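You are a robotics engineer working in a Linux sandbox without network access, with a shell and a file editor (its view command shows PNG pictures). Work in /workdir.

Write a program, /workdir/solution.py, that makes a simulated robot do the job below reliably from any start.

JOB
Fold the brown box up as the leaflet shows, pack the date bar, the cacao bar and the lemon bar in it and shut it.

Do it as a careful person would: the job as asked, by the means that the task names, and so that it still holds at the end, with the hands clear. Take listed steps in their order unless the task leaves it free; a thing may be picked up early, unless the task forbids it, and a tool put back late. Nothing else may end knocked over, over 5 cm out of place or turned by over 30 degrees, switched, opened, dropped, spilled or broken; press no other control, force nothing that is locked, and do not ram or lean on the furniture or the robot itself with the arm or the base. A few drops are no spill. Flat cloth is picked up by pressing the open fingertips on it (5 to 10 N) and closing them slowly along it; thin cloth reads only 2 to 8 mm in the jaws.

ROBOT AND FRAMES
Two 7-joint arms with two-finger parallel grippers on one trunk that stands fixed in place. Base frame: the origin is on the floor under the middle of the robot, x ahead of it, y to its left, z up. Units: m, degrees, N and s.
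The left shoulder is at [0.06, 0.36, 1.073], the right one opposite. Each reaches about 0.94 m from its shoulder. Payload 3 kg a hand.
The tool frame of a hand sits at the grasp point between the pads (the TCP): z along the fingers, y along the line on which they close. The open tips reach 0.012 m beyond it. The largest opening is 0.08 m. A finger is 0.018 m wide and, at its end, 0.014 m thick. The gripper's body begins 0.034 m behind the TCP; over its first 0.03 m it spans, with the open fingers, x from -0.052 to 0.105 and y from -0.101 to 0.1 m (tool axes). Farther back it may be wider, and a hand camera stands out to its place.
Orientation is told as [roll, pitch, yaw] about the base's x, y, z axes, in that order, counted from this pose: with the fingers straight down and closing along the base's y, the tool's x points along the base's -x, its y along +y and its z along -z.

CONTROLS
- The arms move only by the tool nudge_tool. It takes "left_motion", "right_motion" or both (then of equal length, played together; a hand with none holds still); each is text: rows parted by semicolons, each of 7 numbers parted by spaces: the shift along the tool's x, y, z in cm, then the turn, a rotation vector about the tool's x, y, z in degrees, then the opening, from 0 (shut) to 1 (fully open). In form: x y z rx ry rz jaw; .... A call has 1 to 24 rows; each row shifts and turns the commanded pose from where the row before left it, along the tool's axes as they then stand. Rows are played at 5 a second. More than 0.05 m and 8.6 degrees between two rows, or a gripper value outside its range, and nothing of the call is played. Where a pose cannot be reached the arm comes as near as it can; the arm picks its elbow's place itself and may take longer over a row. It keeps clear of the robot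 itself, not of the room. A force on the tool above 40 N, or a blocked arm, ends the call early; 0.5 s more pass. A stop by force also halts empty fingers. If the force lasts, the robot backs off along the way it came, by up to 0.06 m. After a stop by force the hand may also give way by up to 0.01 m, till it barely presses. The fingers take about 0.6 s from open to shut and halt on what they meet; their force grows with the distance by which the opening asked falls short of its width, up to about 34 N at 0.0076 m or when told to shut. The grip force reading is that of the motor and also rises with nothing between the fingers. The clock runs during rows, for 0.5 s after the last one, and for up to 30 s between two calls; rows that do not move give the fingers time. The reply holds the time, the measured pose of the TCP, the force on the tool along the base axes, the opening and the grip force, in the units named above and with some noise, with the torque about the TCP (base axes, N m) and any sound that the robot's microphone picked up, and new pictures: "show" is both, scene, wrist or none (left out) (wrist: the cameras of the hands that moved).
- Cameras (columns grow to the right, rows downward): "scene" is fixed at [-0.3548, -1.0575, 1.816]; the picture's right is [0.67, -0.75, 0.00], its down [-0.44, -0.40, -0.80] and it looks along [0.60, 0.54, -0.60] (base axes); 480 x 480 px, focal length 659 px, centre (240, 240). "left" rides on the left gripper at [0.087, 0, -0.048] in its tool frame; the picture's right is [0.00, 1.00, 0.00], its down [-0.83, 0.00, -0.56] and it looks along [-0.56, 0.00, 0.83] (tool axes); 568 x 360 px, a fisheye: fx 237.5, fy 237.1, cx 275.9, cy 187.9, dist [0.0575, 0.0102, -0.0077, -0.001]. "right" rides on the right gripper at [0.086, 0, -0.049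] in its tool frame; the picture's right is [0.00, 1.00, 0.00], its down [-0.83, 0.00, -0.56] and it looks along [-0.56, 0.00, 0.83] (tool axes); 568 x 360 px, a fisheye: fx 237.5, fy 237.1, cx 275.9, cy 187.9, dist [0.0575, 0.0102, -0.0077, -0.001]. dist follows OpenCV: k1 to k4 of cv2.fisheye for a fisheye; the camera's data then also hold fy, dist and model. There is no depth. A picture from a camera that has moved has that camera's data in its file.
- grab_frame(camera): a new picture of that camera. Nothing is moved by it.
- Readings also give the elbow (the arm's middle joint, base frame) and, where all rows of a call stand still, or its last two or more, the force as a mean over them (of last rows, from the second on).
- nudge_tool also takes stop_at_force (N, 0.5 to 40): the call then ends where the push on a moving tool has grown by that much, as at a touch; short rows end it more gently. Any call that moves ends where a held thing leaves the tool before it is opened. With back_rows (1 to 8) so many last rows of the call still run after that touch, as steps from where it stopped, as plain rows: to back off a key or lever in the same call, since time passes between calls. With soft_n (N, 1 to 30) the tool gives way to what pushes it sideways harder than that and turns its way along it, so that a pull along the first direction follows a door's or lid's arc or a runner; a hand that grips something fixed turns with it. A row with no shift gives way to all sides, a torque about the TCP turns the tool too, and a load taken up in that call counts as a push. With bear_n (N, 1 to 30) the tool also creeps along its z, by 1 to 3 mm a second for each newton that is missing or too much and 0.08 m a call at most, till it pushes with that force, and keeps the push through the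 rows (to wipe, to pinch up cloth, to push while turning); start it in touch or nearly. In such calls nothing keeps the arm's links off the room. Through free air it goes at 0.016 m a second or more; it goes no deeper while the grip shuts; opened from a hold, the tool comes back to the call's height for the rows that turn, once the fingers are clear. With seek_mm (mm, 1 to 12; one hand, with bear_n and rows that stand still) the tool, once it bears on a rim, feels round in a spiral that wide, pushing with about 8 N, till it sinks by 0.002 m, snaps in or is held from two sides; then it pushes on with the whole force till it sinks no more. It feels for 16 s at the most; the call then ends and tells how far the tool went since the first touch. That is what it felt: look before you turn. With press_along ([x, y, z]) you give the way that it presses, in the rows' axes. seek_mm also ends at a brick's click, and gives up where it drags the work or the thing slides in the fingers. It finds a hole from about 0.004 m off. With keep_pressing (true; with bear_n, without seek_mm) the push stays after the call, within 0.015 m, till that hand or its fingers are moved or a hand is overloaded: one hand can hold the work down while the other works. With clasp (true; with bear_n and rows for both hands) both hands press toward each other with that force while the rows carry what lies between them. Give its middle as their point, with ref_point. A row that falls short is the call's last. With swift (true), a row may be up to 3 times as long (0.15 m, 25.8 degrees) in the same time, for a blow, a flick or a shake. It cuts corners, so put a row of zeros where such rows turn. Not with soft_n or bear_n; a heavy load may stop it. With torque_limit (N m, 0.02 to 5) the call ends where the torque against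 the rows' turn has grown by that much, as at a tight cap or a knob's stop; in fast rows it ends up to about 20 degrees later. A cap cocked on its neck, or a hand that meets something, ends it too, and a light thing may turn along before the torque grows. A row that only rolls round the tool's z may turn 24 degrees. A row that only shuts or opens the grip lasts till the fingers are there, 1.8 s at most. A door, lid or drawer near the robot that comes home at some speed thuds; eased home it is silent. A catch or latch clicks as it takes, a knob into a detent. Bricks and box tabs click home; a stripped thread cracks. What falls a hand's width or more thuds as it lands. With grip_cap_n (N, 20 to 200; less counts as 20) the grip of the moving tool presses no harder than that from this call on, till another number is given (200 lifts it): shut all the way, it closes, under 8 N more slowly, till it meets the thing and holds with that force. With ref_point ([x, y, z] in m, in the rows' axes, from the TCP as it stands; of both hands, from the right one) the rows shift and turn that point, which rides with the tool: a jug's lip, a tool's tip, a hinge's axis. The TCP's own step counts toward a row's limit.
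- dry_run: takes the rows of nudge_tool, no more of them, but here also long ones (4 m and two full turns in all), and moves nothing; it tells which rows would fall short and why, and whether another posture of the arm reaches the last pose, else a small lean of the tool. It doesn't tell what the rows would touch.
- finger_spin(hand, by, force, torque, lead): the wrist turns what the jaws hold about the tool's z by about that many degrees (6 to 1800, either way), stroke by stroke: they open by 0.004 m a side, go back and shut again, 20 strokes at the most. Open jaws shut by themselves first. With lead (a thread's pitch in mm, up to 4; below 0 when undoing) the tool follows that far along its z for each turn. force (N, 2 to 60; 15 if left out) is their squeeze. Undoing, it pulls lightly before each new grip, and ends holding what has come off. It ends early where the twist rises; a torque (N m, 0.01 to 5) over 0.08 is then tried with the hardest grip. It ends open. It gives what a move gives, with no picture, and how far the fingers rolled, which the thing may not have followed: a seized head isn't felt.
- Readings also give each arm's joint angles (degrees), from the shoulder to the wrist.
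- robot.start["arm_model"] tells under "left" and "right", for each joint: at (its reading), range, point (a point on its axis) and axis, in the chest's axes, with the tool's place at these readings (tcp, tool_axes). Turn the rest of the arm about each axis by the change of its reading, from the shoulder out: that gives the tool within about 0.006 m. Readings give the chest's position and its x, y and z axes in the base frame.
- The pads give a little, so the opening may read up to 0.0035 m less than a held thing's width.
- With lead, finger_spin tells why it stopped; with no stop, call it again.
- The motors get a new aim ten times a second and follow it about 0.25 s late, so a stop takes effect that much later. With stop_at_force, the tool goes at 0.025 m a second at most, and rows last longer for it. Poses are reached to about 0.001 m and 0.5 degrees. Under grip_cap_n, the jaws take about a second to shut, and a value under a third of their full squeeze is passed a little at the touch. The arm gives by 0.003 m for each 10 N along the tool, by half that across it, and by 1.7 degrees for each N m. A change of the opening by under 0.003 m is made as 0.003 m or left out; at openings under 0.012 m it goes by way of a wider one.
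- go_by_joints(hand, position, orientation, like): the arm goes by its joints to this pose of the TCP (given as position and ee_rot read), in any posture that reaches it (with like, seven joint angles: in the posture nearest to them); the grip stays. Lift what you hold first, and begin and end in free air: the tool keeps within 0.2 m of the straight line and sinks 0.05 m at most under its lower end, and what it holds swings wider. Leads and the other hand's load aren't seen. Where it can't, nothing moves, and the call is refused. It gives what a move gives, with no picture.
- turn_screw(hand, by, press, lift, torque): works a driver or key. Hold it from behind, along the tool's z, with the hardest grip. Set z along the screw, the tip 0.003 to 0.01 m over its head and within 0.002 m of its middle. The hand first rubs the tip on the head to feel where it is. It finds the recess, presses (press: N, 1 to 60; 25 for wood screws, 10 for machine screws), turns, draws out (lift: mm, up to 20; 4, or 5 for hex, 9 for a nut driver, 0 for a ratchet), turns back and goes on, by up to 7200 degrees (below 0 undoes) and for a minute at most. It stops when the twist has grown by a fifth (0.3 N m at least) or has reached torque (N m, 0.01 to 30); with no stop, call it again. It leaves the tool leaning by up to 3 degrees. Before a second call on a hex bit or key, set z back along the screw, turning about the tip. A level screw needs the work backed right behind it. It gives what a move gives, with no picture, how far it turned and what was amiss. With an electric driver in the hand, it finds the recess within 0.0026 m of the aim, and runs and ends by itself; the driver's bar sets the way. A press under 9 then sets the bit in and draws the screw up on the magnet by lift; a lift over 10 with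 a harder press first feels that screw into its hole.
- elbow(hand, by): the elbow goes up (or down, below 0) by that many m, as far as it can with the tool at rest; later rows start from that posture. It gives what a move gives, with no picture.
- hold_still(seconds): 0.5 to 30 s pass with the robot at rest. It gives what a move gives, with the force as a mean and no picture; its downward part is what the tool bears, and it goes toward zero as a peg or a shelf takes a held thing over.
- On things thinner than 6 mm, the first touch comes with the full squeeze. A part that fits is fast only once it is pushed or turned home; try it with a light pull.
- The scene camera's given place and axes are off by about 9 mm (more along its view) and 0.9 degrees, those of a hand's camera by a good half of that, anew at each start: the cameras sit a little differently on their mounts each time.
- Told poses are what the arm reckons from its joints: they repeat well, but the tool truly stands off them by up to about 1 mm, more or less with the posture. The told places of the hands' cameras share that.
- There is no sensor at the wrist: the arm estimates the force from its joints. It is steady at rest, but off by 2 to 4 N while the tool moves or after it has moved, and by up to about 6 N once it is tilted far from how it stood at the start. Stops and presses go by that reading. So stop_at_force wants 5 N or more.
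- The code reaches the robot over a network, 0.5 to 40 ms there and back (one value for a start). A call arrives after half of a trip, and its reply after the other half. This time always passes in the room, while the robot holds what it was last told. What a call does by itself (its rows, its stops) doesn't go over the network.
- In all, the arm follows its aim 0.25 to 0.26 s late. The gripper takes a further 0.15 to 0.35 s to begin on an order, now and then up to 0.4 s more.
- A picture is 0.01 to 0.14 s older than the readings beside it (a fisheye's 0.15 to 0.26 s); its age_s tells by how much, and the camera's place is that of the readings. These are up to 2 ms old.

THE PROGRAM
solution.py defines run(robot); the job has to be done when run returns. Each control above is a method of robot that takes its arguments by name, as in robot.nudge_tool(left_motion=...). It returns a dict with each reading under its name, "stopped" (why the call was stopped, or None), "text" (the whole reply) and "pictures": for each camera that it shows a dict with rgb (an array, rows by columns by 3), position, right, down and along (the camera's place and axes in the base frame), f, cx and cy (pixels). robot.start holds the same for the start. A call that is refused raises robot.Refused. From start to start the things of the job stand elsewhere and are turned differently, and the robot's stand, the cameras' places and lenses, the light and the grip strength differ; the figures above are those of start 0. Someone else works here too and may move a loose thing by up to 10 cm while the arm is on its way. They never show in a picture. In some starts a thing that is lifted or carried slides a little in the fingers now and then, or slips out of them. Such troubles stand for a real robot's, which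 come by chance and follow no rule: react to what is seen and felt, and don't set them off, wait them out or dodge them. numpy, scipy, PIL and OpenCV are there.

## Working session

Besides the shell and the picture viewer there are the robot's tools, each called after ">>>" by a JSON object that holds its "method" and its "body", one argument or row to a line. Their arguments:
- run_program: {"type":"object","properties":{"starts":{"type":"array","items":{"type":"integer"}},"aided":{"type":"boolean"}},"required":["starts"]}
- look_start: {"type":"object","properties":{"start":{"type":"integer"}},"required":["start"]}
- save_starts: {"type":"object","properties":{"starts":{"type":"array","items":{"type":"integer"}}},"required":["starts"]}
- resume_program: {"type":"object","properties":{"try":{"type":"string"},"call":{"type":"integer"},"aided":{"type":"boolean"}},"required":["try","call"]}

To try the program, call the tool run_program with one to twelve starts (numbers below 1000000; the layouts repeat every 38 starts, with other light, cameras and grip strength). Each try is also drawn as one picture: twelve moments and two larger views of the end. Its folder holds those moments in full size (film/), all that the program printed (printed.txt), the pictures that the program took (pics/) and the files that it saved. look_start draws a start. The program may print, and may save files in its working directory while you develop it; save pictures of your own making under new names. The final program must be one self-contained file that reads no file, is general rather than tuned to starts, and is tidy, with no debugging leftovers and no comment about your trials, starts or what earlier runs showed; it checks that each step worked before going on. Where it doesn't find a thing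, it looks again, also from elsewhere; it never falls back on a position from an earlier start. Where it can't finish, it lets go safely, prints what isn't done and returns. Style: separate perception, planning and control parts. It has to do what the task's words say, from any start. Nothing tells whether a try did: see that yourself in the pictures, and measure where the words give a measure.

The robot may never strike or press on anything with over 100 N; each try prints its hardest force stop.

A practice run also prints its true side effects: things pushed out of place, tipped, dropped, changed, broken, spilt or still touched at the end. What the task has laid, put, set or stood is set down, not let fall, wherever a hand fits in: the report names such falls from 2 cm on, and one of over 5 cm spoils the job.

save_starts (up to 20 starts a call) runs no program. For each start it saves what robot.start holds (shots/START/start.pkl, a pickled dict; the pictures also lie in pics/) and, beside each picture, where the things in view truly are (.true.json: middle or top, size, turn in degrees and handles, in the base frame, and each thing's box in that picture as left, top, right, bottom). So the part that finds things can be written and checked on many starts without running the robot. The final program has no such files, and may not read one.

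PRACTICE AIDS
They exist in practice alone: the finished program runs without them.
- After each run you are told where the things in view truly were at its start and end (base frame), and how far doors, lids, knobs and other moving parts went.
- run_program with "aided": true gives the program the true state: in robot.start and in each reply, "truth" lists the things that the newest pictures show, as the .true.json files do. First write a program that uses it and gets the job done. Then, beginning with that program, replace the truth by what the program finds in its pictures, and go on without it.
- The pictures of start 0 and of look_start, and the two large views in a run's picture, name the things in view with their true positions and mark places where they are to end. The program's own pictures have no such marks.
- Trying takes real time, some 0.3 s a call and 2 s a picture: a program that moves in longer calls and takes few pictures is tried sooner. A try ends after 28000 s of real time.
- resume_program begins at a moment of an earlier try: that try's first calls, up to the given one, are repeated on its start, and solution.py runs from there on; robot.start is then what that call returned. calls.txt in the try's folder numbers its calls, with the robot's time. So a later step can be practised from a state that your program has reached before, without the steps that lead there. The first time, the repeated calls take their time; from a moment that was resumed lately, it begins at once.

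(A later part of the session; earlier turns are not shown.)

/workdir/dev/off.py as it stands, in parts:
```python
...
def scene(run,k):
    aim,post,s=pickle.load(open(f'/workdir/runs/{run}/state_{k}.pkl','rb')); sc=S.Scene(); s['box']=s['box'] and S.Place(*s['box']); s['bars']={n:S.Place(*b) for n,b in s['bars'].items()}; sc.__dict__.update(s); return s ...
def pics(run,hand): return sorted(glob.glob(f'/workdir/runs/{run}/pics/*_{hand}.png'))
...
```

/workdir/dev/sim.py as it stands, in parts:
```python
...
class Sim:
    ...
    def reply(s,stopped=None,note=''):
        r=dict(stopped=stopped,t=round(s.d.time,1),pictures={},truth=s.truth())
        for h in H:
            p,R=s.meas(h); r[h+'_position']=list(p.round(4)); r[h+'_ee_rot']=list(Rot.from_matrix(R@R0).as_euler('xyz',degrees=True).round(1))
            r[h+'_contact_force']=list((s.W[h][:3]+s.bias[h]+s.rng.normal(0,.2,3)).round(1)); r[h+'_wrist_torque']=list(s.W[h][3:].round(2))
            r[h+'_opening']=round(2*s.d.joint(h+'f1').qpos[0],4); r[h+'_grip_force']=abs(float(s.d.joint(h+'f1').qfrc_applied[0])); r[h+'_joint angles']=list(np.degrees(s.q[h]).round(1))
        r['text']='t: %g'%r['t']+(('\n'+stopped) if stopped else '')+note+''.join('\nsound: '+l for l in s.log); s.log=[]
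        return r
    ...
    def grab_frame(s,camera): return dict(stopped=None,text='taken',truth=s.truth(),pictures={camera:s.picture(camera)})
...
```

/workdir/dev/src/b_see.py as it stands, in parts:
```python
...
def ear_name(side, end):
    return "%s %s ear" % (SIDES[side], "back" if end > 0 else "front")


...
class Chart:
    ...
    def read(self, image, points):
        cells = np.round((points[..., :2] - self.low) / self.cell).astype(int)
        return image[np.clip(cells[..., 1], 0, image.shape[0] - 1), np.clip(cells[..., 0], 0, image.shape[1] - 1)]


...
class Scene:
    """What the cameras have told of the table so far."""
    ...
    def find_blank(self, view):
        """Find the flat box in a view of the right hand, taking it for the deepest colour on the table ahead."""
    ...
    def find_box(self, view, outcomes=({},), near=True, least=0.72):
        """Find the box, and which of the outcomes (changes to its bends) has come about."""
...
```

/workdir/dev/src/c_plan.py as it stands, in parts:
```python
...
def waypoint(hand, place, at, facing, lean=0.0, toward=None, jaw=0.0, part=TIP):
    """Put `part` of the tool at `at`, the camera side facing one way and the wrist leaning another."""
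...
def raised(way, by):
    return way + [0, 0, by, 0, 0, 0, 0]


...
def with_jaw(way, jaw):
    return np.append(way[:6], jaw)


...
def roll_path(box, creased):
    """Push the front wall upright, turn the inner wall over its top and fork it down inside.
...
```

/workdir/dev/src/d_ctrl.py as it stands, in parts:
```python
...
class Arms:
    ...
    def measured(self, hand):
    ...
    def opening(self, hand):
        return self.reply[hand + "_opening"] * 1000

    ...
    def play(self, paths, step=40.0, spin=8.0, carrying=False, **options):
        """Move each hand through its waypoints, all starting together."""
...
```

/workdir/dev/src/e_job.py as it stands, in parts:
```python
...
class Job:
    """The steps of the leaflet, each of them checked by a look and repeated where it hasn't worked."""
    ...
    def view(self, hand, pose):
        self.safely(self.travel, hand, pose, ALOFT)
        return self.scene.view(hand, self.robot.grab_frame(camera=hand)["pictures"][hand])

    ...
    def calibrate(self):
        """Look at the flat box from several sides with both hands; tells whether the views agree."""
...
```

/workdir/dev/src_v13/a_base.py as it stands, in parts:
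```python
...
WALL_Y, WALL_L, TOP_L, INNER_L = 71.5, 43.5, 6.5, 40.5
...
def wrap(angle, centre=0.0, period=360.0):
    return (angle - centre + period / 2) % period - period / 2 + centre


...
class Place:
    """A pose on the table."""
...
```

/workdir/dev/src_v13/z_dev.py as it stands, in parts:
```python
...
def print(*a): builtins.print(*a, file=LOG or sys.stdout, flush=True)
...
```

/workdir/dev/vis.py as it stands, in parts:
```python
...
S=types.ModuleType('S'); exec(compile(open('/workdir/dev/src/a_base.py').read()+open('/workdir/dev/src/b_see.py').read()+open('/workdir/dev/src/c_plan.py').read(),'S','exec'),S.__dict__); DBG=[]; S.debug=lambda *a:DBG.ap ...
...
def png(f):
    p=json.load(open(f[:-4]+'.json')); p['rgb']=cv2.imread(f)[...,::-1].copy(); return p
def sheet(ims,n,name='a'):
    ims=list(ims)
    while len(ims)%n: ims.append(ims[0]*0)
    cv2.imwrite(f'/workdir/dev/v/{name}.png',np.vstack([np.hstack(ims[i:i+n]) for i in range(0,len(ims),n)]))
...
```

```bash
cd /workdir; cat dev/src/d_ctrl.py dev/src/z_dev.py; cat dev/p/mk.py; cat dev/off.py; cat dev/loc.py
```

```text
# ------------------------------------------------------------------- control
class Arms:
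    """Plays waypoints and keeps track of the commanded poses."""

    def __init__(self, robot):
        self.robot = robot
        self.reply = robot.start
        self.postures = {hand: robot.start[hand + "_joint angles"] for hand in HANDS}
        self.aim = {hand: self.measured(hand) for hand in HANDS}
        self.strayed = set()
        self.clicks = 0

    def measured(self, hand):
        axes = Rotation.from_euler("xyz", self.reply[hand + "_ee_rot"], degrees=True).as_matrix()
        swing = np.cross([0, 0, 1], axes[:, 2])
        swing *= np.degrees(np.arccos(min(1.0, axes[2, 2]))) / max(np.linalg.norm(swing), 1e-9)
        twist = turn(-swing) @ axes
        yaw = wrap(np.degrees(np.arctan2(twist[1, 0], twist[0, 0])), YAW_MIDDLE[hand])
        position = np.array(self.reply[hand + "_position"]) * 1000 - [0, 0, TABLE_Z]
        return np.array([*position, yaw, *swing[:2], min(80.0, self.opening(hand))])

    def opening(self, hand):
        return self.reply[hand + "_opening"] * 1000

    def holds(self, hand, thinnest, thickest):
        return thinnest < self.opening(hand) < thickest and self.reply[hand + "_grip_force"] > 1.5

    def twisted(self, hand):
        """Whether the arm has drifted into a posture with its shoulder turned over."""
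        return abs(self.reply[hand + "_joint angles"][2]) > 70

    def settle(self, hand):
        """Count on from where the hand truly is."""
        self.aim[hand] = with_jaw(self.measured(hand), self.aim[hand][6])

    def play(self, paths, step=40.0, spin=8.0, carrying=False, **options):
        """Move each hand through its waypoints, all starting together."""
        rows = {hand: subdivide(self.aim[hand], path, step, spin) for hand, path in paths.items()}
        count = max(map(len, rows.values()))
        rows = {hand: ways + ways[-1:] * (count - len(ways)) for hand, ways in rows.items()}
        for first in range(0, count, 24):
            text = self.nudge({hand: ways[first:first + 24] for hand, ways in rows.items()}, options)
            if self.reply["stopped"]:
                if carrying or "held thing" not in text:
                    raise Halt(self.reply["stopped"])
                # Card that gives in the jaws is reported as lost, so the rest is still played.
                done = min(first + int(re.search(r"stopped in row (\d+)", text)[1]), count - 1)
                self.play({hand: ways[done:] for hand, ways in rows.items()}, step, spin, **options)
                return
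        if self.strayed & set(paths):
            raise Halt("a pose is out of reach")

    def nudge(self, rows, options):
        motions = {hand + "_motion": ";".join(map(self.row, [self.aim[hand]] + ways, ways))
                   for hand, ways in rows.items()}
        try:
            self.reply = self.robot.nudge_tool(**motions, **options)
        except self.robot.Refused as refusal:
            raise Halt(str(refusal)) from refusal
        debug_reply(self) #dbg
        text = self.reply["text"]
        self.clicks += text.count("click")
        for hand, ways in rows.items():
            self.aim[hand] = ways[-1]
            if self.reply["stopped"]:
                self.settle(hand)
            miss = self.measured(hand) - self.aim[hand]
            self.strayed.discard(hand)
            if hand + " hand out of reach" in text and max(np.linalg.norm(miss[:3]), 2 * np.linalg.norm(miss[3:6])) > 8:
                self.strayed.add(hand)
        return text

    @staticmethod
    def row(start, goal):
        axes = attitude(start)
        spin = Rotation.from_matrix(axes.T @ attitude(goal)).as_rotvec(degrees=True)
        return " ".join("%.4f" % v for v in (*(axes.T @ (goal - start)[:3] / 10), *spin, goal[6] / 80))

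    def lower(self, hand, goal, slack):
        """Come down gently; a touch within `slack` of the goal counts as there."""
        try:
            self.play({hand: [goal]}, 10, stop_at_force=8)
        except Halt:
            if hand in self.strayed or self.aim[hand][2] > goal[2] + slack:
                raise

    def least_order(self, hand, opening):
        """The least opening to ask for that sets the jaws, which go in whole steps, where this one does.

        Asked for nearly the width that they hold, they may shut with their full force. The hand has to be empty.
        """
        way = self.aim[hand]

        def reached(order):
            self.play({hand: [with_jaw(way, order)] * 3})
            reading = self.opening(hand)
            self.play({hand: [way] * 3})
            return reading

        step = reached(opening)
        for less in (0.5, 0.25, 0.125):
            if reached(opening - less) > step - 0.5:
                opening -= less
        debug("JAW", step, opening) #dbg
        return opening

    def retreat(self, hand):
        """Open what is held and draw back along the fingers, whatever they meet."""
        start = self.aim[hand]
        if self.holds(hand, 1.2, 80):
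            start = with_jaw(start, min(80, self.opening(hand) + 12))
        back = shifted(start, ROOM, -np.clip(110 - start[2], 0, 70) * attitude(start)[:, 2])
        for path in ([start] * 5, [back], [raised(back, max(0, 250 - back[2]))]):
            try:
                self.play({hand: path}, 20, grip_cap_n=200)
            except Halt:
                continue

    def unwind(self, hand, goal):
        """Go by the joints to a pose in free air, in a posture like the first one."""
        orientation = Rotation.from_matrix(attitude(goal) @ DOWN).as_euler("xyz", degrees=True)
        position = (goal[:3] + [0, 0, TABLE_Z]) / 1000
        try:
            self.reply = self.robot.go_by_joints(hand=hand, position=position.tolist(),
                                                 orientation=orientation.tolist(), like=list(self.postures[hand]))
        except self.robot.Refused:
            debug("UNWIND REFUSED", hand) #dbg
            return
        debug("UNWOUND", hand, self.reply[hand + "_joint angles"]) #dbg
        self.strayed.discard(hand)




FIRST, LAST = 0, 99
STATE = None
VERB = 1
import pickle, base64, sys, time
TRUTH = {}; NOTES = []
Place.__repr__ = lambda self: "(%.1f, %.1f, %.1f deg)" % (*self.xy, self.yaw)
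def local(robot): return type(robot).__name__ == 'Sim'
import builtins
LOG = None
def print(*a): builtins.print(*a, file=LOG or sys.stdout, flush=True)
def debug(*a): NOTES.append(' '.join(str(x) for x in a))
def flush():
    if NOTES and VERB: print('      .', ' ; '.join(NOTES)[:900])
    NOTES.clear()
def debug_halt(): print('  > HALT', sys.exc_info()[1])
def take(T):
    for k in [k for k in TRUTH if k.startswith('brown box ')]: del TRUTH[k]
    for t in T: TRUTH[t['name']] = t
def true_place(n):
    b = TRUTH.get(n)
    return b and Place(b['centre'][0] * 1000, b['centre'][1] * 1000, b['yaw'])
def short(k): return ''.join(w[0] for w in k.replace('lid ', '').split())
def debug_reply(arms):
    if LOG: JOINTS.write('%.1f %s\n' % (arms.reply['t'], ' '.join('%g' % v for k in ('_joint angles', '_contact_force') for h in HANDS for v in arms.reply[h + k]))); JOINTS.flush()
    for ln in arms.reply['text'].split('\n'):
        if not ln.startswith(('stops so far', 't:', 'left_', 'right_', 'chest', 'left joints', 'right joints')): print('  >', ln[:200])
def debug_look(job):
    s = job.scene; t = true_place('brown box'); out = '    LOOK t %.0f %s' % (job.arms.reply['t'], s.box)
    if t: out += ' err(%.1f %.1f %.1f)' % (*(s.box.xy - t.xy), wrap(s.box.yaw - t.yaw))
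    for k, v in s.bends.items():
        n = TRUTH.get('brown box ' + {'flap': 'lid flap'}.get(k, k.replace('wing', 'lid wing')))
        if abs(s.fitted[k] - v) > 4 or n and abs(n['now'] - v) > 4: out += ' %s=%.0f/%.0f/%s' % (short(k), v, s.fitted[k], n and round(n['now']))
    print(out); flush()
def debug_bars(job):
    out = '    BARS'
    for n, b in job.scene.bars.items():
        t = true_place(n + ' bar'); out += ' %s%s' % (n[0], b)
        if t: out += 'e(%.1f %.1f %.0f)' % (*(b.xy - t.xy), wrap(b.yaw - t.yaw, 0, 180))
    print(out); flush()
def report(job, tag, cam=None):
    a = job.arms; out = '%-9s t %.1f' % (tag, a.reply['t'])
    for h in HANDS:
        e = a.measured(h) - a.aim[h]; f = a.reply[h + '_contact_force']
        out += ' | %s e(%.1f %.1f %.1f) F(%.1f %.1f %.1f) w%.1f g%.0f' % (h[0], *e[:3], *f, a.opening(h), a.reply[h + '_grip_force']) + (' q' + ','.join('%.0f' % v for v in a.reply[h + '_joint angles']) if VERB > 1 else '')
    if VERB: print(out)
    if local(a.robot): a.robot.note(tag)
    if cam and VERB > 2:
        T = a.robot.truth() if local(a.robot) else a.robot.grab_frame(camera=cam).get('truth', [])
        b = true_place('brown box') if take(T) is None else 0
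        print('    SEE', b, ' '.join('%s=%.0f' % (short(t['name'][10:]), t['now']) for t in T if abs(t.get('now', 0)) > 1))
class Tap:
    def __init__(self, robot): self.r = robot; self.calls = 0
    def __getattr__(self, k):
        f = getattr(self.r, k)
        if k in ('start', 'Refused') or not callable(f): return f
        def call(*a, **kw):
            self.calls += 1; r = f(*a, **kw)
            if k == 'grab_frame': take(r.get('truth', []))
            return r
        return call
def run(robot):
    global LOG, JOINTS
    if not local(robot): LOG = open('log.txt', 'w'); JOINTS = open('joints.txt', 'w')
    job = Job(robot); job.robot = Tap(robot); take(robot.start.get('truth', []))
    state = robot.saved if local(robot) else STATE and pickle.loads(base64.b64decode(STATE))
    def pack():
        s = dict(job.scene.__dict__); s.pop('chart'); s['clutter'] = None
        s['box'] = s['box'] and (*s['box'].xy, s['box'].yaw); s['bars'] = {n: (*b.xy, b.yaw) for n, b in s['bars'].items()}
        return pickle.loads(pickle.dumps((job.arms.aim, job.arms.postures, s)))
    if state:
        job.arms.aim, job.arms.postures, s = state; s['box'] = s['box'] and Place(*s['box']); s['bars'] = {n: Place(*b) for n, b in s['bars'].items()}; job.scene.__dict__.update(s)
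    for k, (what, step) in enumerate(job.steps() + [('end', lambda: job.step_aside('right'))]):
        if FIRST <= k <= LAST + 1:
            if local(robot): robot.stage(k, what, pack())
            else: pickle.dump(pack(), open('state_%d.pkl' % k, 'wb'))
            if k > LAST: break
            print('==', k, what, 't', job.arms.reply['t'])
            try: step()
            except Trouble as e: flush(); print('TROUBLE', e); builtins.print('TROUBLE', k, e); job.let_go(); return
            flush()
import sys; sys.path.insert(0,'/workdir/dev')
from loc import final
open('/workdir/solution.py','w').write(final()+'''
def setup(robot):
    arms = Arms(robot); arms.aim['left'] = with_jaw(arms.aim['left'], 50)
    hover = arms.aim['left'].copy(); hover[4:6] = 0
    return arms, hover, np.r_[hover[:2], 17, hover[3:]]
def wg(r): return '%.1f/%.0f' % (r['left_opening'] * 1000, r['left_grip_force']) + ('!' if r['stopped'] else '')
'''+open(sys.argv[1]).read())
from vis import *
import os
def scene(run,k):
    aim,post,s=pickle.load(open(f'/workdir/runs/{run}/state_{k}.pkl','rb')); sc=S.Scene(); s['box']=s['box'] and S.Place(*s['box']); s['bars']={n:S.Place(*b) for n,b in s['bars'].items()}; sc.__dict__.update(s); return sc
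def pics(run,hand): return sorted(glob.glob(f'/workdir/runs/{run}/pics/*_{hand}.png'))
def cmap(sc,views):
    ch=sc.chart; top=[v.sample(v.rgb,ch.points)*(v.sample(v.valid,ch.points)[...,None]*.6+.4) for v in views]
    im=top[-1][...,::-1].astype(np.uint8).copy(); im[sc.clutter>0]=im[sc.clutter>0]*.4+np.array([0,0,150])
    im[ch.paint([S.bar_block(b) for b in sc.bars.values()])]=(0,255,0)
    return cv2.resize(np.rot90(im)[:,::-1].copy(),None,fx=1.6,fy=1.6,interpolation=cv2.INTER_NEAREST)
import sys,time,os,re,base64; sys.path.insert(0,'/workdir/dev'); from sim import *
import types
def parts(*fs): return ''.join(open('/workdir/dev/src/%s.py'%f).read() for f in fs)
MAIN=('a_base','b_see','c_plan','d_ctrl','e_job')
def source(first=0,last=99,verb=1,state=None):
    s=parts(*MAIN,'z_dev').replace('FIRST, LAST = 0, 99','FIRST, LAST = %d, %d'%(first,last)).replace('VERB = 1','VERB = %d'%verb)
    if state: s=s.replace('STATE = None','STATE = %r'%base64.b64encode(open(state+'/state_%d.pkl'%first,'rb').read()))
    return s
def final(): return re.sub(r'; report\(self.*\)\n','\n',re.sub(r'.*#dbg\n','',parts(*MAIN)))
if __name__=='__main__':
    if sys.argv[1]=='final': open('/workdir/solution.py','w').write(final()); sys.exit()
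    if sys.argv[1]=='build': open('/workdir/solution.py','w').write(source(*map(int,sys.argv[2:5]),*sys.argv[5:])); sys.exit()
    start,first,last=map(int,sys.argv[1:4]); kw=eval('dict(%s)'%(sys.argv[4] if len(sys.argv)>4 else ''))
    sol=types.ModuleType('sol'); sys.modules['sol']=sol; exec(compile(source(first,last,kw.pop('verb',1)),'sol','exec'),sol.__dict__)
    if 'patch' in kw: exec(kw.pop('patch'),sol.__dict__)
    t=time.time()
    if first: s=pickle.load(open(f'/tmp/snap_{start}_{first}.pkl','rb')); s.P.update(kw); s.calls=0
    else: s=Sim(start,**{'edge':.527,**kw})
    try: sol.run(s)
    finally:
        print('sim t %.0f real %.0f'%(s.d.time,time.time()-t),{sol.short(k):round(float(v)) for k,v in s.angles().items()}); pickle.dump((s.P,s.hist),open('/tmp/last.pkl','wb'))
```

```bash
cd /workdir; grep -h -A1 '^down' runs/*/log.txt | grep SEE | tail -30; echo; grep -h '^down\|^sunk\|^seat\|^pinched' runs/05*_start1[56]*/log.txt | cut -c1-80 | tail -60; sed -n 170,205p runs/069_start184/calls.txt | cut -c1-260
```

```text
pinched   t 139.6 | l e(1.5 2.0 1.6) F(2.1 3.1 2.0) w2.5 g40 | r e(-0.9 -0.2 0.3
pinched   t 169.9 | l e(0.6 1.4 0.5) F(3.5 1.3 0.7) w5.6 g40 | r e(-1.4 -0.8 -0.
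pinched   t 211.5 | l e(-0.5 -0.3 -0.4) F(-3.5 2.2 -0.9) w2.5 g40 | r e(-0.1 -1.
pinched   t 242.4 | l e(-0.5 0.5 0.8) F(-2.3 2.2 0.7) w6.5 g40 | r e(0.1 -1.0 -0
down      t 368.7 | l e(-0.7 -0.8 0.4) F(-0.3 -0.6 1.5) w31.6 g2 | r e(-1.2 1.2 
pinched   t 371.7 | l e(-1.8 0.1 -1.4) F(-0.4 -0.4 -0.6) w9.3 g19 | r e(-1.3 1.0
sunk      t 373.8 | l e(1.3 -2.0 12.3) F(-4.9 2.6 20.4) w9.3 g20 | r e(-2.0 1.2 
seat      t 379.8 | l e(-0.2 -2.3 12.8) F(-8.0 3.9 19.6) w0.0 g29 | r e(-2.0 1.1
170 327.4 s nudge_tool
171 329.7 s nudge_tool
172 332.8 s nudge_tool
173 334.6 s nudge_tool
174 335.3 s nudge_tool
175 337.4 s nudge_tool
176 339.8 s nudge_tool
177 343.1 s nudge_tool
178 344.0 s nudge_tool
179 346.6 s nudge_tool
180 349.7 s nudge_tool
181 351.8 s nudge_tool
182 354.9 s nudge_tool
183 357.0 s nudge_tool
184 359.3 s nudge_tool
185 361.8 s nudge_tool
186 363.9 s nudge_tool
187 365.1 s nudge_tool
188 367.8 s nudge_tool
189 370.9 s nudge_tool
190 373.0 s nudge_tool
191 375.4 s nudge_tool
192 376.9 s nudge_tool
193 379.0 s nudge_tool
194 380.2 s nudge_tool
195 382.9 s nudge_tool
196 386.0 s nudge_tool
197 388.1 s nudge_tool
198 390.5 s nudge_tool
199 392.0 s nudge_tool
200 394.1 s nudge_tool
201 395.3 s nudge_tool
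202 398.4 s nudge_tool
203 399.3 s nudge_tool
204 402.5 s nudge_tool
205 403.4 s nudge_tool
```

```bash
cd /workdir; ls runs | tail -30; ls runs/069_start184 runs/069_start184/film; ls runs/076*/ runs/076*/pics; cat dev/p/a.py; cat /tmp/ends.py; cat dev/vis.py
```

```text
066_start167
066_start168
066_start169
066_start170
066_start171
066_start172
066_start173
066_start174
066_start175
067_start175
068_start170
069_start176
069_start177
069_start178
069_start179
069_start180
069_start181
069_start182
069_start183
069_start184
069_start185
069_start186
069_start187
070_start179
071_start179
072_start179
073_start179
074_start179
075_start179
076_start184
runs/069_start184:
calls.txt
film
film.png
pics
printed.txt
solution.py

runs/069_start184/film:
00_0s.png
01_39s.png
02_74s.png
03_111s.png
04_158s.png
05_225s.png
06_313s.png
07_437s.png
08_598s.png
09_702s.png
10_822s.png
11_925s.png
runs/076_start184/:
calls.txt
film
film.png
pics
printed.txt
solution.py

runs/076_start184/pics:
221_left.json
221_left.png
222_right.json
222_right.png
223_scene.json
223_scene.png
def run(robot):
    r = robot.start
    for h in HANDS: print(h, r[h + '_position'], r[h + '_contact_force'], r[h + '_opening'], r[h + '_grip_force'])
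    T = {}
    for c in ('left', 'right', 'scene'):
        for t in robot.grab_frame(camera=c)['truth']: T[t['name']] = t
    print([(n[10:], round(t['now'])) for n, t in T.items() if abs(t.get('now', 0)) > 1], T['brown box']['centre'], T['brown box']['yaw'])
import sys,glob,os
from PIL import Image, ImageDraw
run=sys.argv[1]; ds=sorted(glob.glob('/workdir/runs/%s_start*'%run),key=lambda d:int(d.split('start')[-1]))
n=3; W,H=250,230
S=Image.new('RGB',(n*2*W,((len(ds)+n-1)//n)*H))
for i,d in enumerate(ds):
    fs=sorted(glob.glob(d+'/pics/*_right.png'),key=lambda f:int(os.path.basename(f).split('_')[0]))
    for k,(f,c) in enumerate(((fs[-2],(230,20,480,250)),(fs[-1],(290,20,540,250)))):
        im=Image.open(f).convert('RGB').crop(c)
        ImageDraw.Draw(im).text((4,4),d.split('_')[-1]+' '+os.path.basename(f),fill=(255,0,0)); S.paste(im,(((i%n)*2+k)*W,(i//n)*H))
    p=d+'/printed.txt'; print(d.split('/')[-1],repr(open(p).read()[:200]) if os.path.exists(p) else None)
S.save('/workdir/dev/v/a.png')
import sys,types,json,pickle,glob,numpy as np,cv2
sys.path.insert(0,'/workdir/dev')
S=types.ModuleType('S'); exec(compile(open('/workdir/dev/src/a_base.py').read()+open('/workdir/dev/src/b_see.py').read()+open('/workdir/dev/src/c_plan.py').read(),'S','exec'),S.__dict__); DBG=[]; S.debug=lambda *a:DBG.append(a)
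from layouts import layout
def pic(s,cam): return pickle.load(open(f'/workdir/shots/{s}/start.pkl','rb'))['pictures'][cam]
def png(f):
    p=json.load(open(f[:-4]+'.json')); p['rgb']=cv2.imread(f)[...,::-1].copy(); return p
def sheet(ims,n,name='a'):
    ims=list(ims)
    while len(ims)%n: ims.append(ims[0]*0)
    cv2.imwrite(f'/workdir/dev/v/{name}.png',np.vstack([np.hstack(ims[i:i+n]) for i in range(0,len(ims),n)]))
def overlay(v,solids,scale=1,col=(0,255,0),im=None):
    if im is None: im=cv2.resize(v.rgb[...,::-1].astype(np.uint8),None,fx=scale,fy=scale,interpolation=cv2.INTER_CUBIC)
    for c in solids:
        f=v.cast(c); h=f[cv2.convexHull(f[:,:2].astype(np.float32),returnPoints=False)[:,0]]
        P=np.vstack([np.linspace(a,b,8) for a,b in zip(h,np.roll(h,-1,0))]); cv2.polylines(im,[np.round(((v.pixels(P)+.5)*scale-.5)*16).astype(np.int32)],True,col,1,cv2.LINE_AA,4)
    return im
```

```bash
cd /workdir; cat > /tmp/x.py <<'E'
import sys; sys.path.insert(0,'/workdir/dev')
from off import *
a=cv2.imread('/workdir/runs/076_start184/pics/221_left.png'); b=cv2.imread('/workdir/runs/076_start184/pics/223_scene.png')
a=cv2.resize(a[120:360,130:450],None,fx=2.5,fy=2.5,interpolation=cv2.INTER_CUBIC)
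b=cv2.resize(b[130:330,180:380],None,fx=3,fy=3,interpolation=cv2.INTER_CUBIC)
cv2.imwrite('/workdir/dev/v/a.png',np.hstack([a,b]))
E
python3 /tmp/x.py; cat runs/076_start184/printed.txt; grep -l 'SEE' runs/*/log.txt runs/*/printed.txt | tail; grep -h -A1 '^down\|^sunk\|^seat\|^open' $(grep -l SEE runs/*/printed.txt) | cut -c1-170 | tail -50
```

```text
left [0.6632, -0.1379, 0.7586] [-0.1, -1.8, 3.6] 0.0319 1.9
right [0.4996, -0.5395, 0.9355] [0.1, 2.0, -1.6] 0.0297 0.1
[('inner wall', 51), ('front wall', 88), ('wall top', 97), ('left front ear', 90), ('right front ear', 90), ('left side', 90), ('right side', 90), ('left back ear', 92), ('right back ear', 93)] [0.633, -0.191, 0.741] 164.0
runs/024_start1/printed.txt
runs/025_start1/printed.txt
runs/026_start12/printed.txt
runs/026_start2/printed.txt
runs/026_start3/printed.txt
runs/026_start7/printed.txt
runs/026_start9/printed.txt
runs/027_start1/printed.txt
runs/028_start1/printed.txt
runs/029_start1/printed.txt
seat      t 174.8 | l e(1.8 -1.0 14.6) F(-6.5 5.9 23.5) w0.0 g34 | r e(0.1 1.4 1.9) F(0.9 -1.5 1.3) w29.5 g0
    SEE [0.633, -0.189, 0.741] 165.0 0 wt=70 iw=107 fw=90 rfe=90 lfe=90 rs=88 ls=88 rbe=92 lbe=92
--
open      t 179.0 | l e(0.0 -0.5 -0.6) F(-0.6 0.7 -0.5) w30.0 g0 | r e(0.2 -0.1 -0.2) F(-0.6 -1.1 0.3) w29.5 g0
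    SEE [0.632, -0.192, 0.742] 165.0 0 wt=75 iw=104 fw=90 rfe=90 ls=88 rs=88 lbe=92 rbe=92
seat      t 181.2 | l e(0.0 -0.7 2.3) F(-1.6 1.2 3.6) w0.0 g34 | r e(0.0 0.0 0.0) F(-1.3 -1.6 0.7) w29.5 g0
    SEE [0.632, -0.192, 0.742] 165.0 0 wt=80 iw=99 fw=89 rfe=90 rs=88 ls=88 rbe=92 lbe=92
--
seat      t 182.0 | l e(0.3 -1.0 5.0) F(-3.1 2.9 8.2) w0.0 g34 | r e(-0.1 0.0 0.1) F(-1.2 -1.6 0.7) w29.5 g0
    SEE [0.633, -0.192, 0.741] 165.0 0 wt=81 iw=98 fw=89 rfe=90 rs=89 ls=89 rbe=92 lbe=92
seat      t 182.7 | l e(0.2 -1.3 7.9) F(-4.6 3.1 13.0) w0.0 g34 | r e(-0.2 0.1 0.2) F(-1.2 -1.6 0.7) w29.5 g0
    SEE [0.633, -0.192, 0.741] 165.0 0 wt=81 iw=98 fw=90 rfe=90 rs=89 ls=89 rbe=92 lbe=92
seat      t 183.5 | l e(0.1 -1.8 10.6) F(-5.9 3.5 16.4) w0.0 g34 | r e(-0.3 0.1 0.2) F(-1.2 -1.7 0.7) w29.5 g0
    SEE [0.633, -0.192, 0.741] 165.0 0 wt=82 iw=97 fw=91 rfe=91 rs=89 ls=89 rbe=92 lbe=92
seat      t 184.2 | l e(0.1 -2.0 13.2) F(-6.6 4.2 21.1) w0.0 g34 | r e(-0.4 0.1 0.3) F(-1.3 -1.6 0.7) w29.5 g0
    SEE [0.633, -0.192, 0.741] 165.0 0 wt=85 iw=94 fw=91 rfe=91 rs=89 ls=89 rbe=92 lbe=92
--
open      t 180.4 | l e(-0.3 -0.2 -0.3) F(0.1 1.2 -0.8) w30.4 g0 | r e(0.1 0.0 -0.1) F(0.5 0.1 1.0) w29.5 g0
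    SEE [0.633, -0.192, 0.742] 165.0 0 wt=70 iw=108 fw=90 rfe=90 ls=88 rs=88 lbe=92 rbe=92
seat      t 182.7 | l e(1.1 -1.1 7.9) F(-3.2 3.3 12.1) w0.0 g30 | r e(-0.2 0.1 0.2) F(0.7 -1.8 0.9) w29.5 g0
    SEE [0.634, -0.192, 0.741] 165.0 0 wt=70 iw=108 fw=90 rfe=90 rs=88 ls=88 rbe=92 lbe=92
seat      t 183.4 | l e(1.4 -1.4 14.7) F(-4.5 5.3 23.7) w0.0 g30 | r e(-0.4 0.1 0.3) F(0.7 -1.9 0.9) w29.5 g0
    SEE [0.634, -0.193, 0.741] 165.0 0 wt=70 iw=108 fw=90 rfe=90 rs=88 ls=88 rbe=92 lbe=92
seat      t 184.2 | l e(1.4 -1.5 18.6) F(-7.4 7.9 30.7) w0.0 g30 | r e(-0.7 0.1 0.5) F(0.7 -1.8 0.9) w29.5 g0
    SEE [0.634, -0.193, 0.741] 165.0 0 wt=70 iw=107 fw=90 rfe=90 rs=88 ls=88 rbe=92 lbe=92
--
seat      t 170.0 | l e(0.3 -0.2 1.8) F(-0.9 1.3 2.6) w9.1 g21 | r e(0.0 0.0 0.0) F(-1.2 -0.5 0.8) w29.5 g0
    SEE [0.633, -0.193, 0.742] 166.0 0 fw=90 iw=108 wt=72 rfe=90 ls=88 rs=88 lbe=92 rbe=92
seat      t 170.9 | l e(0.7 -0.6 4.7) F(-0.6 2.7 8.1) w9.1 g22 | r e(-0.1 0.0 0.1) F(-1.4 -0.6 0.8) w29.5 g0
    SEE [0.634, -0.193, 0.742] 166.0 0 fw=90 iw=108 wt=72 rfe=90 ls=88 rs=88 lbe=92 rbe=92
seat      t 171.9 | l e(0.9 -0.5 7.7) F(-2.4 3.4 12.1) w9.1 g22 | r e(-0.2 0.1 0.2) F(-1.4 -0.5 0.8) w29.5 g0
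    SEE [0.634, -0.193, 0.742] 166.0 0 fw=90 iw=108 wt=72 rfe=90 ls=88 rs=88 lbe=92 rbe=92
seat      t 172.8 | l e(1.2 -0.8 10.6) F(-4.4 5.3 18.5) w9.1 g22 | r e(-0.4 0.1 0.3) F(-1.3 -0.6 0.8) w29.5 g0
    SEE [0.634, -0.193, 0.742] 166.0 0 fw=90 iw=107 wt=73 rfe=90 ls=88 rs=88 lbe=92 rbe=92
seat      t 173.8 | l e(1.5 -1.2 13.3) F(-4.6 6.6 23.1) w9.1 g21 | r e(-0.5 0.2 0.4) F(-1.4 -0.6 0.9) w29.5 g0
    SEE [0.634, -0.194, 0.742] 166.0 0 fw=90 iw=105 wt=75 rfe=90 ls=88 rs=88 lbe=92 rbe=92
opened    t 175.8 | l e(0.2 -0.1 0.3) F(-0.4 0.6 -0.6) w30.2 g0 | r e(0.1 0.0 -0.1) F(-1.6 -0.9 1.3) w29.5 g0
    SEE [0.633, -0.191, 0.742] 166.0 0 iw=103 fw=90 wt=76 rfe=90 ls=88 rs=88 lbe=92 rbe=92
open      t 176.9 | l e(0.2 0.2 -0.5) F(-0.4 -0.2 -0.2) w30.2 g0 | r e(0.2 0.0 -0.1) F(-2.1 -0.2 1.2) w29.5 g0
    SEE [0.633, -0.191, 0.742] 166.0 0 wt=76 iw=103 fw=90 rfe=90 ls=88 rs=88 lbe=92 rbe=92
--
down      t 165.1 | l e(0.2 -1.8 3.3) F(-0.8 -0.1 5.6) w31.4 g1 | r e(0.5 1.8 1.1) F(-1.8 0.1 0.6) w29.5 g0
    SEE [0.63, -0.192, 0.741] 165.0 0 iw=49 fw=89 wt=98 lfe=91 rfe=91 ls=91 rs=91 lbe=92 rbe=92
--
sunk      t 170.0 | l e(2.1 -1.7 13.9) F(-5.1 7.2 24.0) w9.1 g21 | r e(-0.2 2.0 1.7) F(-0.9 -0.1 0.6) w29.5 g0
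    SEE [0.632, -0.191, 0.742] 165.0 0 fw=90 iw=101 wt=80 lfe=90 rfe=90 ls=89 rs=89 lbe=92 rbe=92
open      t 172.2 | l e(0.3 0.9 -0.7) F(1.1 1.0 -0.8) w30.2 g0 | r e(0.6 1.8 1.0) F(-0.4 -1.6 2.0) w29.5 g0
    SEE [0.63, -0.188, 0.742] 165.0 0 wt=80 iw=99 fw=89 lfe=90 rfe=90 ls=89 rs=89 lbe=92 rbe=92
seat      t 175.8 | l e(0.7 -1.2 13.2) F(-5.4 3.0 22.3) w0.0 g32 | r e(-0.1 2.1 1.6) F(-1.0 -1.4 2.3) w29.5 g0
    SEE [0.631, -0.189, 0.741] 165.0 0 wt=86 iw=93 fw=91 rfe=90 lfe=90 rs=89 ls=89 rbe=92 lbe=92
```

View /workdir/dev/v/a.png

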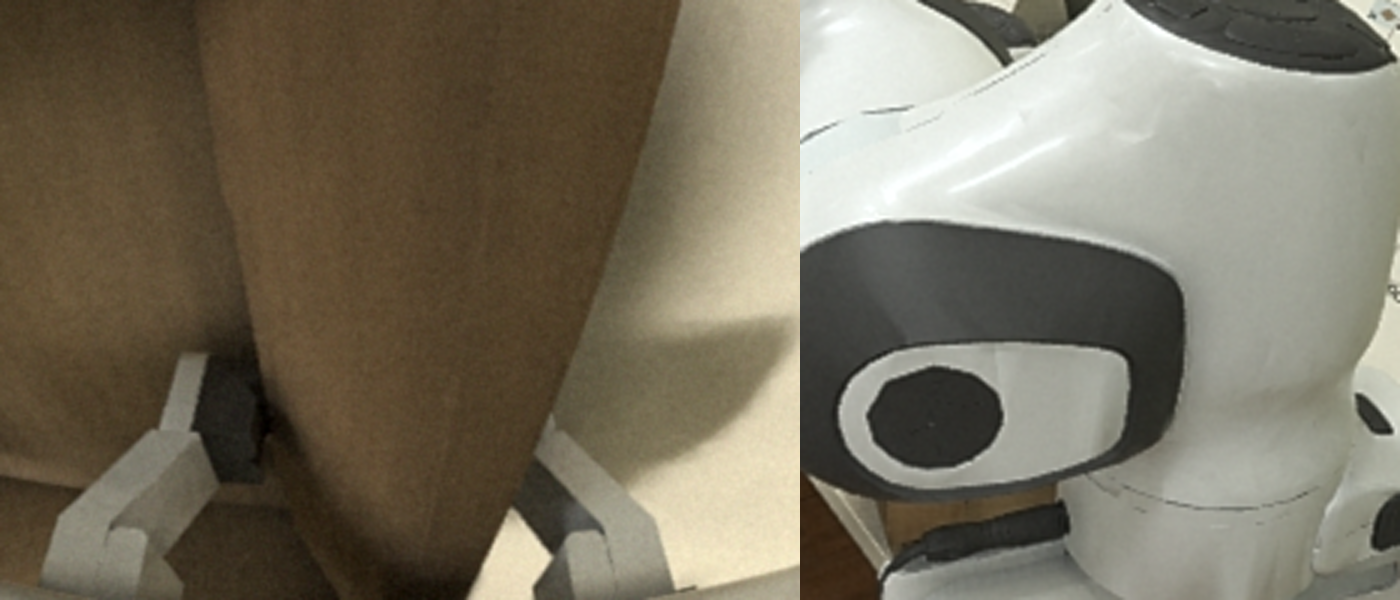

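```bash
cd /workdir; cat > dev/p/lib.py <<'E'
def see(robot, job, tag, cam='left'):
    a = job.arms; h = 'left'; e = a.measured(h) - a.aim[h]; f = a.reply[h + '_contact_force']
    T = {t['name']: t for t in robot.grab_frame(camera=cam)['truth']}
    b = T.get('brown box')
    print('%-8s e(%.1f %.1f %.1f) F(%.1f %.1f %.1f) w%.1f g%.0f clicks %d' % (tag, *e[:3], *f, a.opening(h), a.reply[h + '_grip_force'], a.clicks),
          b and (b['centre'], b['yaw']), ' '.join('%s=%.0f' % (''.join(w[0] for w in n[10:].split()), t['now']) for n, t in sorted(T.items()) if abs(t.get('now', 0)) > 1))
def from_down(robot):
    job = Job(robot); a = job.arms; m = a.aim['left']
    box = Place(0, 0, 164)
    for _ in range(2):
        w = roll_path(box, False)[3][-1]
        box = Place(*box.xy + (m - w)[:2], box.yaw + wrap((m - w)[3]))
    print('box', box.xy, box.yaw, m - roll_path(box, False)[3][-1])
    job.scene.box = box
    return job, roll_path(box, False)[4]
E
cat dev/p/lib.py > dev/p/a.py; cat >> dev/p/a.py <<'E'
def run(robot):
    job, pinch = from_down(robot); arms = job.arms
    free, seat = with_jaw(pinch, 30), waypoint("left", job.scene.box, (0, -WALL_Y + 4, 48), 0)
    for attempt in range(2):
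        if attempt:
            arms.play({"left": [raised(free, 55)] * 4 + [free]}, 10); see(robot, job, 'fork')
        arms.play({"left": [with_jaw(pinch, 22)] * 3 + [pinch] * 6}, grip_cap_n=20); see(robot, job, 'pinched')
        arms.play({"left": [raised(pinch, -16 - attempt)] * 3}, 3); see(robot, job, 'sunk')
        arms.play({"left": [pinch] + [free] * 3 + [raised(free, 55)]}, 20, grip_cap_n=200); see(robot, job, 'open')
        arms.play({"left": [raised(seat, 14)] * 4 + [raised(seat, 3)]}, 20)
        arms.play({"left": [raised(seat, -15)] * 3}, 3); see(robot, job, 'seat')
        arms.play({"left": [raised(seat, 14)]}, 10); see(robot, job, 'up')
        if arms.clicks >= 2:
            return
E
python3 dev/p/mk.py dev/p/a.py
```

```text
(no output)
```

>>> {"method": "resume_program", "body": {
  "try": "069_start184",
  "call": 181,
  "aided": true
}}

```text
start 184: the program ran to its end; ended at 364 s after 11 calls; force stops 0; side effects: none; picture: runs/077_start184/film.png
truly, at the start (base frame, m): brown box middle [0.697, -0.259, 0.741], turned -19.0 degrees; date bar middle [0.61, 0.131, 0.749], turned 32.0 degrees; brown box inside top [0.698, -0.258, 0.743], turned -19.0 degrees; cacao bar middle [0.865, 0.111, 0.749], turned 104.0 degrees; lemon bar middle [0.722, 0.112, 0.749], turned -8.0 degrees; pothos cutting middle [0.669, 0.235, 0.824], turned -20.0 degrees; glass tube middle [0.669, 0.325, 0.813], turned -90.0 degrees; pothos cutting middle [0.723, 0.235, 0.824], turned 20.0 degrees; glass tube middle [0.723, 0.325, 0.813], turned -90.0 degrees; brown box left front ear middle [0.569, -0.316, 0.741], turned to -0.0 degrees (shut 90.0, open 0.0); pothos cutting middle [0.777, 0.235, 0.824], turned -5.0 degrees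; brown box wall top middle [0.659, -0.371, 0.741], turned to -0.0 degrees (shut 90.0, open 0.0); brown box front wall middle [0.667, -0.347, 0.741], turned to -0.0 degrees (shut 90.0, open 0.0); brown box inner wall middle [0.651, -0.394, 0.741], turned to 0.0 degrees (shut 90.0, open 0.0); brown box left side middle [0.6, -0.226, 0.741], turned to 0.0 degrees (shut 90.0, open 0.0); cutting holder middle [0.75, 0.235, 0.777], turned -90.0 degrees
truly, at the end (base frame, m): brown box middle [0.635, -0.188, 0.742], turned 164.0 degrees; date bar middle [0.61, 0.131, 0.749], turned 32.0 degrees; brown box inside top [0.634, -0.189, 0.743], turned 164.0 degrees; cacao bar middle [0.865, 0.111, 0.749], turned 104.0 degrees; lemon bar middle [0.722, 0.112, 0.749], turned -8.0 degrees; brown box wall top middle [0.654, -0.122, 0.785], turned to 88.4 degrees (shut 90.0, open 0.0); brown box inner wall middle [0.653, -0.126, 0.764], turned to 90.6 degrees (shut 90.0, open 0.0); brown box front wall middle [0.655, -0.119, 0.763], turned to 89.3 degrees (shut 90.0, open 0.0); brown box right front ear middle [0.601, -0.107, 0.763], turned to 89.5 degrees (shut 90.0, open 0.0); brown box right side middle [0.556, -0.165, 0.763], turned to 89.1 degrees (shut 90.0, open 0.0); brown box left side middle [0.714, -0.21, 0.763], turned to 89.1 degrees (shut 90.0, open 0.0); brown box right back ear middle [0.561, -0.236, 0.763], turned to 92.6 degrees (shut 90.0, open 0.0); brown box left back ear middle [0.671, -0.268, 0.763], turned to 91.9 degrees (shut 90.0, open 0.0); brown box back wall middle [0.609, -0.277, 0.742], turned to -0.0 degrees (shut 90.0, open 0.0); brown box lid flap middle [0.561, -0.442, 0.742], turned to 0.3 degrees (shut 90.0, open 0.0); brown box lid middle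 [0.584, -0.362, 0.741], turned to 0.0 degrees (shut 90.0, open 0.0)
truly, parts that move: brown box left front ear turns from 90 (shut) to 0 (open) degrees: -0 at the start, -0 to 90.7 on the way, 89.5 at the end; brown box wall top turns from 90 (shut) to 0 (open) degrees: -0 at the start, -0 to 96.7 on the way, 88.4 at the end; brown box front wall turns from 90 (shut) to 0 (open) degrees: -0 at the start, -0 to 90.6 on the way, 89.3 at the end; brown box inner wall turns from 90 (shut) to 0 (open) degrees: 0 at the start, 0 to 108 on the way, 90.6 at the end; brown box left side turns from 90 (shut) to 0 (open) degrees: 0 at the start, 0 to 89.9 on the way, 89.1 at the end; brown box right front ear turns from 90 (shut) to 0 (open) degrees: 89.5 at the start, 89.5 to 90.7 on the way, 89.5 at the end; brown box right side turns from 90 (shut) to 0 (open) degrees: 89.9 at the start, 88.2 to 89.9 on the way, 89.1 at the end; brown box left back ear turns from 90 (shut) to 0 (open) degrees: 92.2 at the start, 91.9 to 92.2 on the way, 91.9 at the end
box [ 630.32377887 -187.24981342] 164.0 [ 0.          0.         -0.4         0.         -0.09612617  0.02756374
  0.9       ]
pinched  e(-0.0 0.5 -1.0) F(1.7 -0.2 0.5) w9.2 g21 clicks 0 ([0.634, -0.189, 0.744], 164.0) fw=90 iw=108 lbe=92 lfe=90 ls=88 rbe=93 rfe=90 rs=88 wt=72
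sunk     e(1.8 -0.8 11.5) F(-2.3 3.9 20.3) w9.2 g21 clicks 0 ([0.635, -0.191, 0.741], 164.0) fw=90 iw=108 lbe=92 lfe=90 ls=88 rbe=93 rfe=90 rs=88 wt=73
open     e(0.5 0.0 -1.6) F(1.4 -1.0 -0.3) w30.0 g0 clicks 0 ([0.634, -0.188, 0.742], 164.0) fw=90 iw=104 lbe=92 lfe=90 ls=88 rbe=93 rfe=90 rs=88 wt=75
seat     e(0.9 -2.6 13.5) F(-6.0 4.3 26.8) w0.0 g15 clicks 2 ([0.635, -0.188, 0.741], 164.0) fw=91 iw=91 lbe=92 lfe=91 ls=89 rbe=93 rfe=91 rs=89 wt=88
up       e(0.1 0.4 -1.8) F(1.9 -0.7 -1.0) w0.0 g16 clicks 2 ([0.635, -0.188, 0.742], 164.0) fw=89 iw=91 lbe=92 lfe=90 ls=89 rbe=93 rfe=90 rs=89 wt=88
```

```bash
cd /workdir; ls runs/069_start184/pics | grep png | tr '\n' ' '; grep -n grab runs/069_start184/calls.txt | tr '\n' ' '; cat runs/069_start184/pics/$(ls runs/069_start184/pics | grep json | head -1)
```

```text
000_left.png 000_right.png 000_scene.png 006_right.png 009_right.png 013_right.png 019_left.png 022_left.png 026_left.png 029_left.png 033_left.png 046_right.png 065_right.png 076_right.png 093_right.png 112_right.png 130_right.png 153_right.png 170_right.png 187_right.png 196_right.png 246_right.png 265_right.png 318_right.png 337_right.png 385_right.png 404_right.png 407_right.png 410_right.png 458_right.png 476_right.png 523_right.png 5:5 7.5 s grab_frame 8:8 10.7 s grab_frame 11:11 14.6 s grab_frame 16:16 20.8 s grab_frame 19:19 23.9 s grab_frame 22:22 27.5 s grab_frame 25:25 29.9 s grab_frame 28:28 32.0 s grab_frame 38:38 53.1 s grab_frame 52:52 80.3 s grab_frame 60:60 98.1 s grab_frame 74:74 121.5 s grab_frame 89:89 154.6 s grab_frame 104:104 185.1 s grab_frame 123:123 225.9 s grab_frame 138:138 256.5 s grab_frame 153:153 288.0 s grab_frame 161:161 306.0 s grab_frame 206:206 403.4 s grab_frame 224:224 433.2 s grab_frame 273:273 533.1 s grab_frame 291:291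 560.1 s grab_frame 336:336 655.6 s grab_frame 354:354 685.1 s grab_frame 357:357 688.3 s grab_frame 360:360 691.1 s grab_frame 405:405 785.8 s grab_frame 423:423 813.0 s grab_frame 468:468 907.7 s grab_frame {"position": [0.4545, 0.2362, 1.0835], "right": [0.001, 1.0, 0.0003], "down": [0.8258, -0.001, 0.5639], "along": [0.5639, -0.0003, -0.8258], "f": 237.5, "cx": 275.9, "cy": 187.9, "fy": 237.1, "dist": [0.0575, 0.0102, -0.0077, -0.001], "model": "fisheye", "age_s": 0.186}
```

```bash
cd /workdir; cat >> dev/off.py <<'E'
def calibrated(run):
    sc=S.Scene(); R=pics(run,'right'); L=pics(run,'left')
    assert sc.find_blank(sc.view('right',png(R[0])))
    assert sc.calibrate({'left':[sc.view('left',png(f)) for f in L[1:3]],'right':[sc.view('right',png(f)) for f in R[1:4]]})
    return sc
EARS={S.ear_name(s,e):92 for s in (1,-1) for e in (1,-1)}
S.Place.__repr__ = lambda self: "(%.1f, %.1f, %.1f deg)" % (*self.xy, self.yaw)
E
cat > /tmp/x.py <<'E'
import sys; sys.path.insert(0,'/workdir/dev')
from off import *
sc=calibrated('069_start184'); print(sc.mounts, sc.box, sc.edge)
sc.box=S.Place(633,-191,165); sc.bends={**EARS,'right side':68,'left side':68,'front wall':38}
v=sc.view('right',png('/workdir/runs/069_start184/pics/196_right.png')); print(sc.find_box(v),sc.box,{k:round(x) for k,x in sc.fitted.items()})
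print(S.roll_path(sc.box,False)[3][-1])
ims=[cv2.resize(cv2.imread('/workdir/runs/069_start184/pics/%s_right.png'%k)[20:250,200:500],None,fx=1.6,fy=1.6,interpolation=cv2.INTER_CUBIC) for k in (196,246,265,318,385,523)]
sheet(ims,3)
E
python3 /tmp/x.py
```

```text
{'left': array([ 1.50303728,  0.51476271, -5.4475985 ,  0.10037493,  0.19763478,
       -0.18615879]), 'right': array([ 2.56635039, -1.59460718, 11.34556078,  0.06507439, -0.28770153,
       -0.05618961])} (698.4, -259.0, -19.3 deg) 531.0
True (631.6, -186.9, 164.3 deg) {'front wall': 38, 'wall top': 0, 'inner wall': 0, 'back wall': 0, 'lid': 0, 'flap': 0, 'right side': 70, 'right front ear': 92, 'right back ear': 92, 'right wing': 0, 'left side': 67, 'left front ear': 92, 'left back ear': 92, 'left wing': 0}
[ 664.2728044  -137.37195436   19.          -15.72531057   -0.
    0.           31.        ]
```

View /workdir/dev/v/a.png

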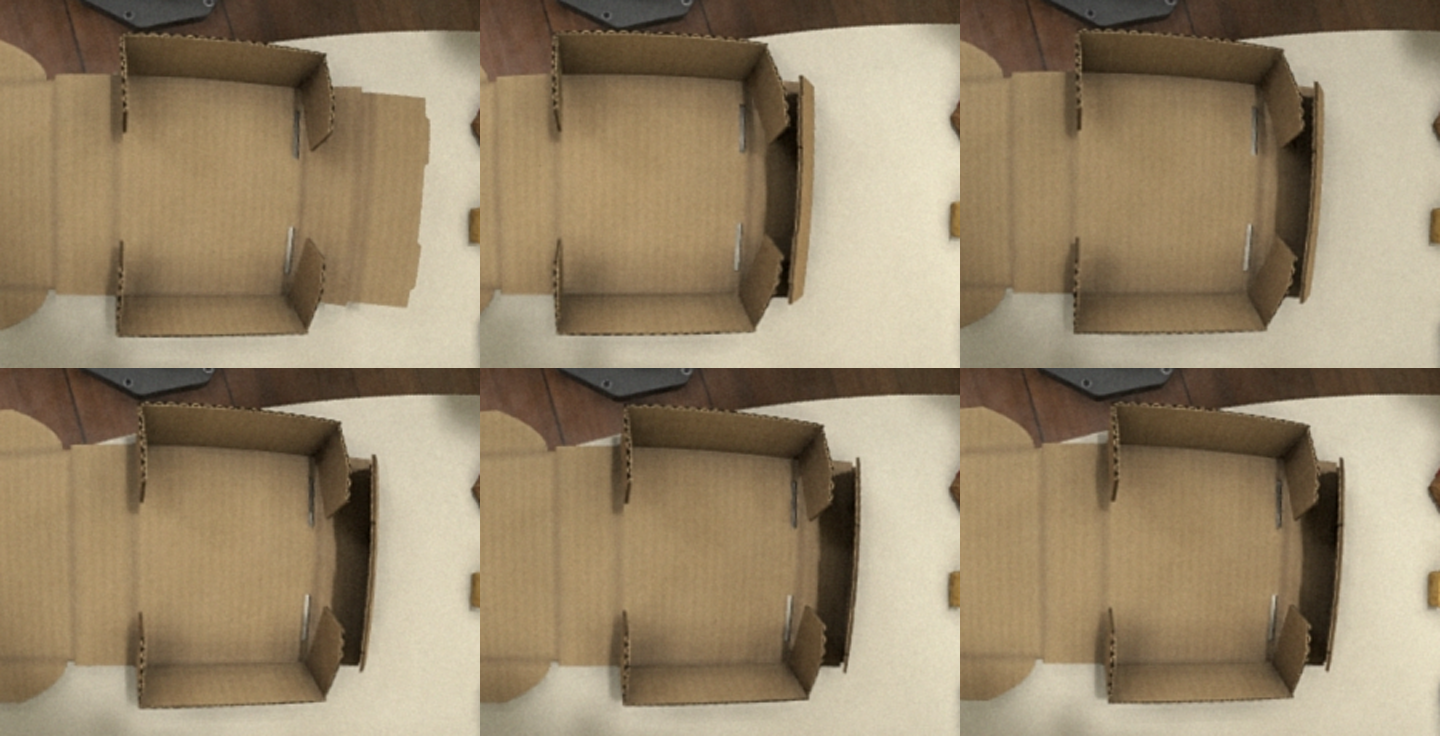

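```bash
cd /workdir; python3 - <<'E'
s=open('dev/p/lib.py').read()
s=s[:s.index('def from_down')]+'''def from_down(robot, box=Place(631.6, -186.9, 164.3)):
    job = Job(robot); job.scene.box = box
    job.arms.aim['left'] = roll_path(box, False)[3][-1]
    return job, roll_path(box, False)[4]
'''
open('dev/p/lib.py','w').write(s)
a=open('dev/p/a.py').read(); open('dev/p/a.py','w').write(s+a[a.index('def run'):])
E
python3 dev/p/mk.py dev/p/a.py
```

```text
(no output)
```

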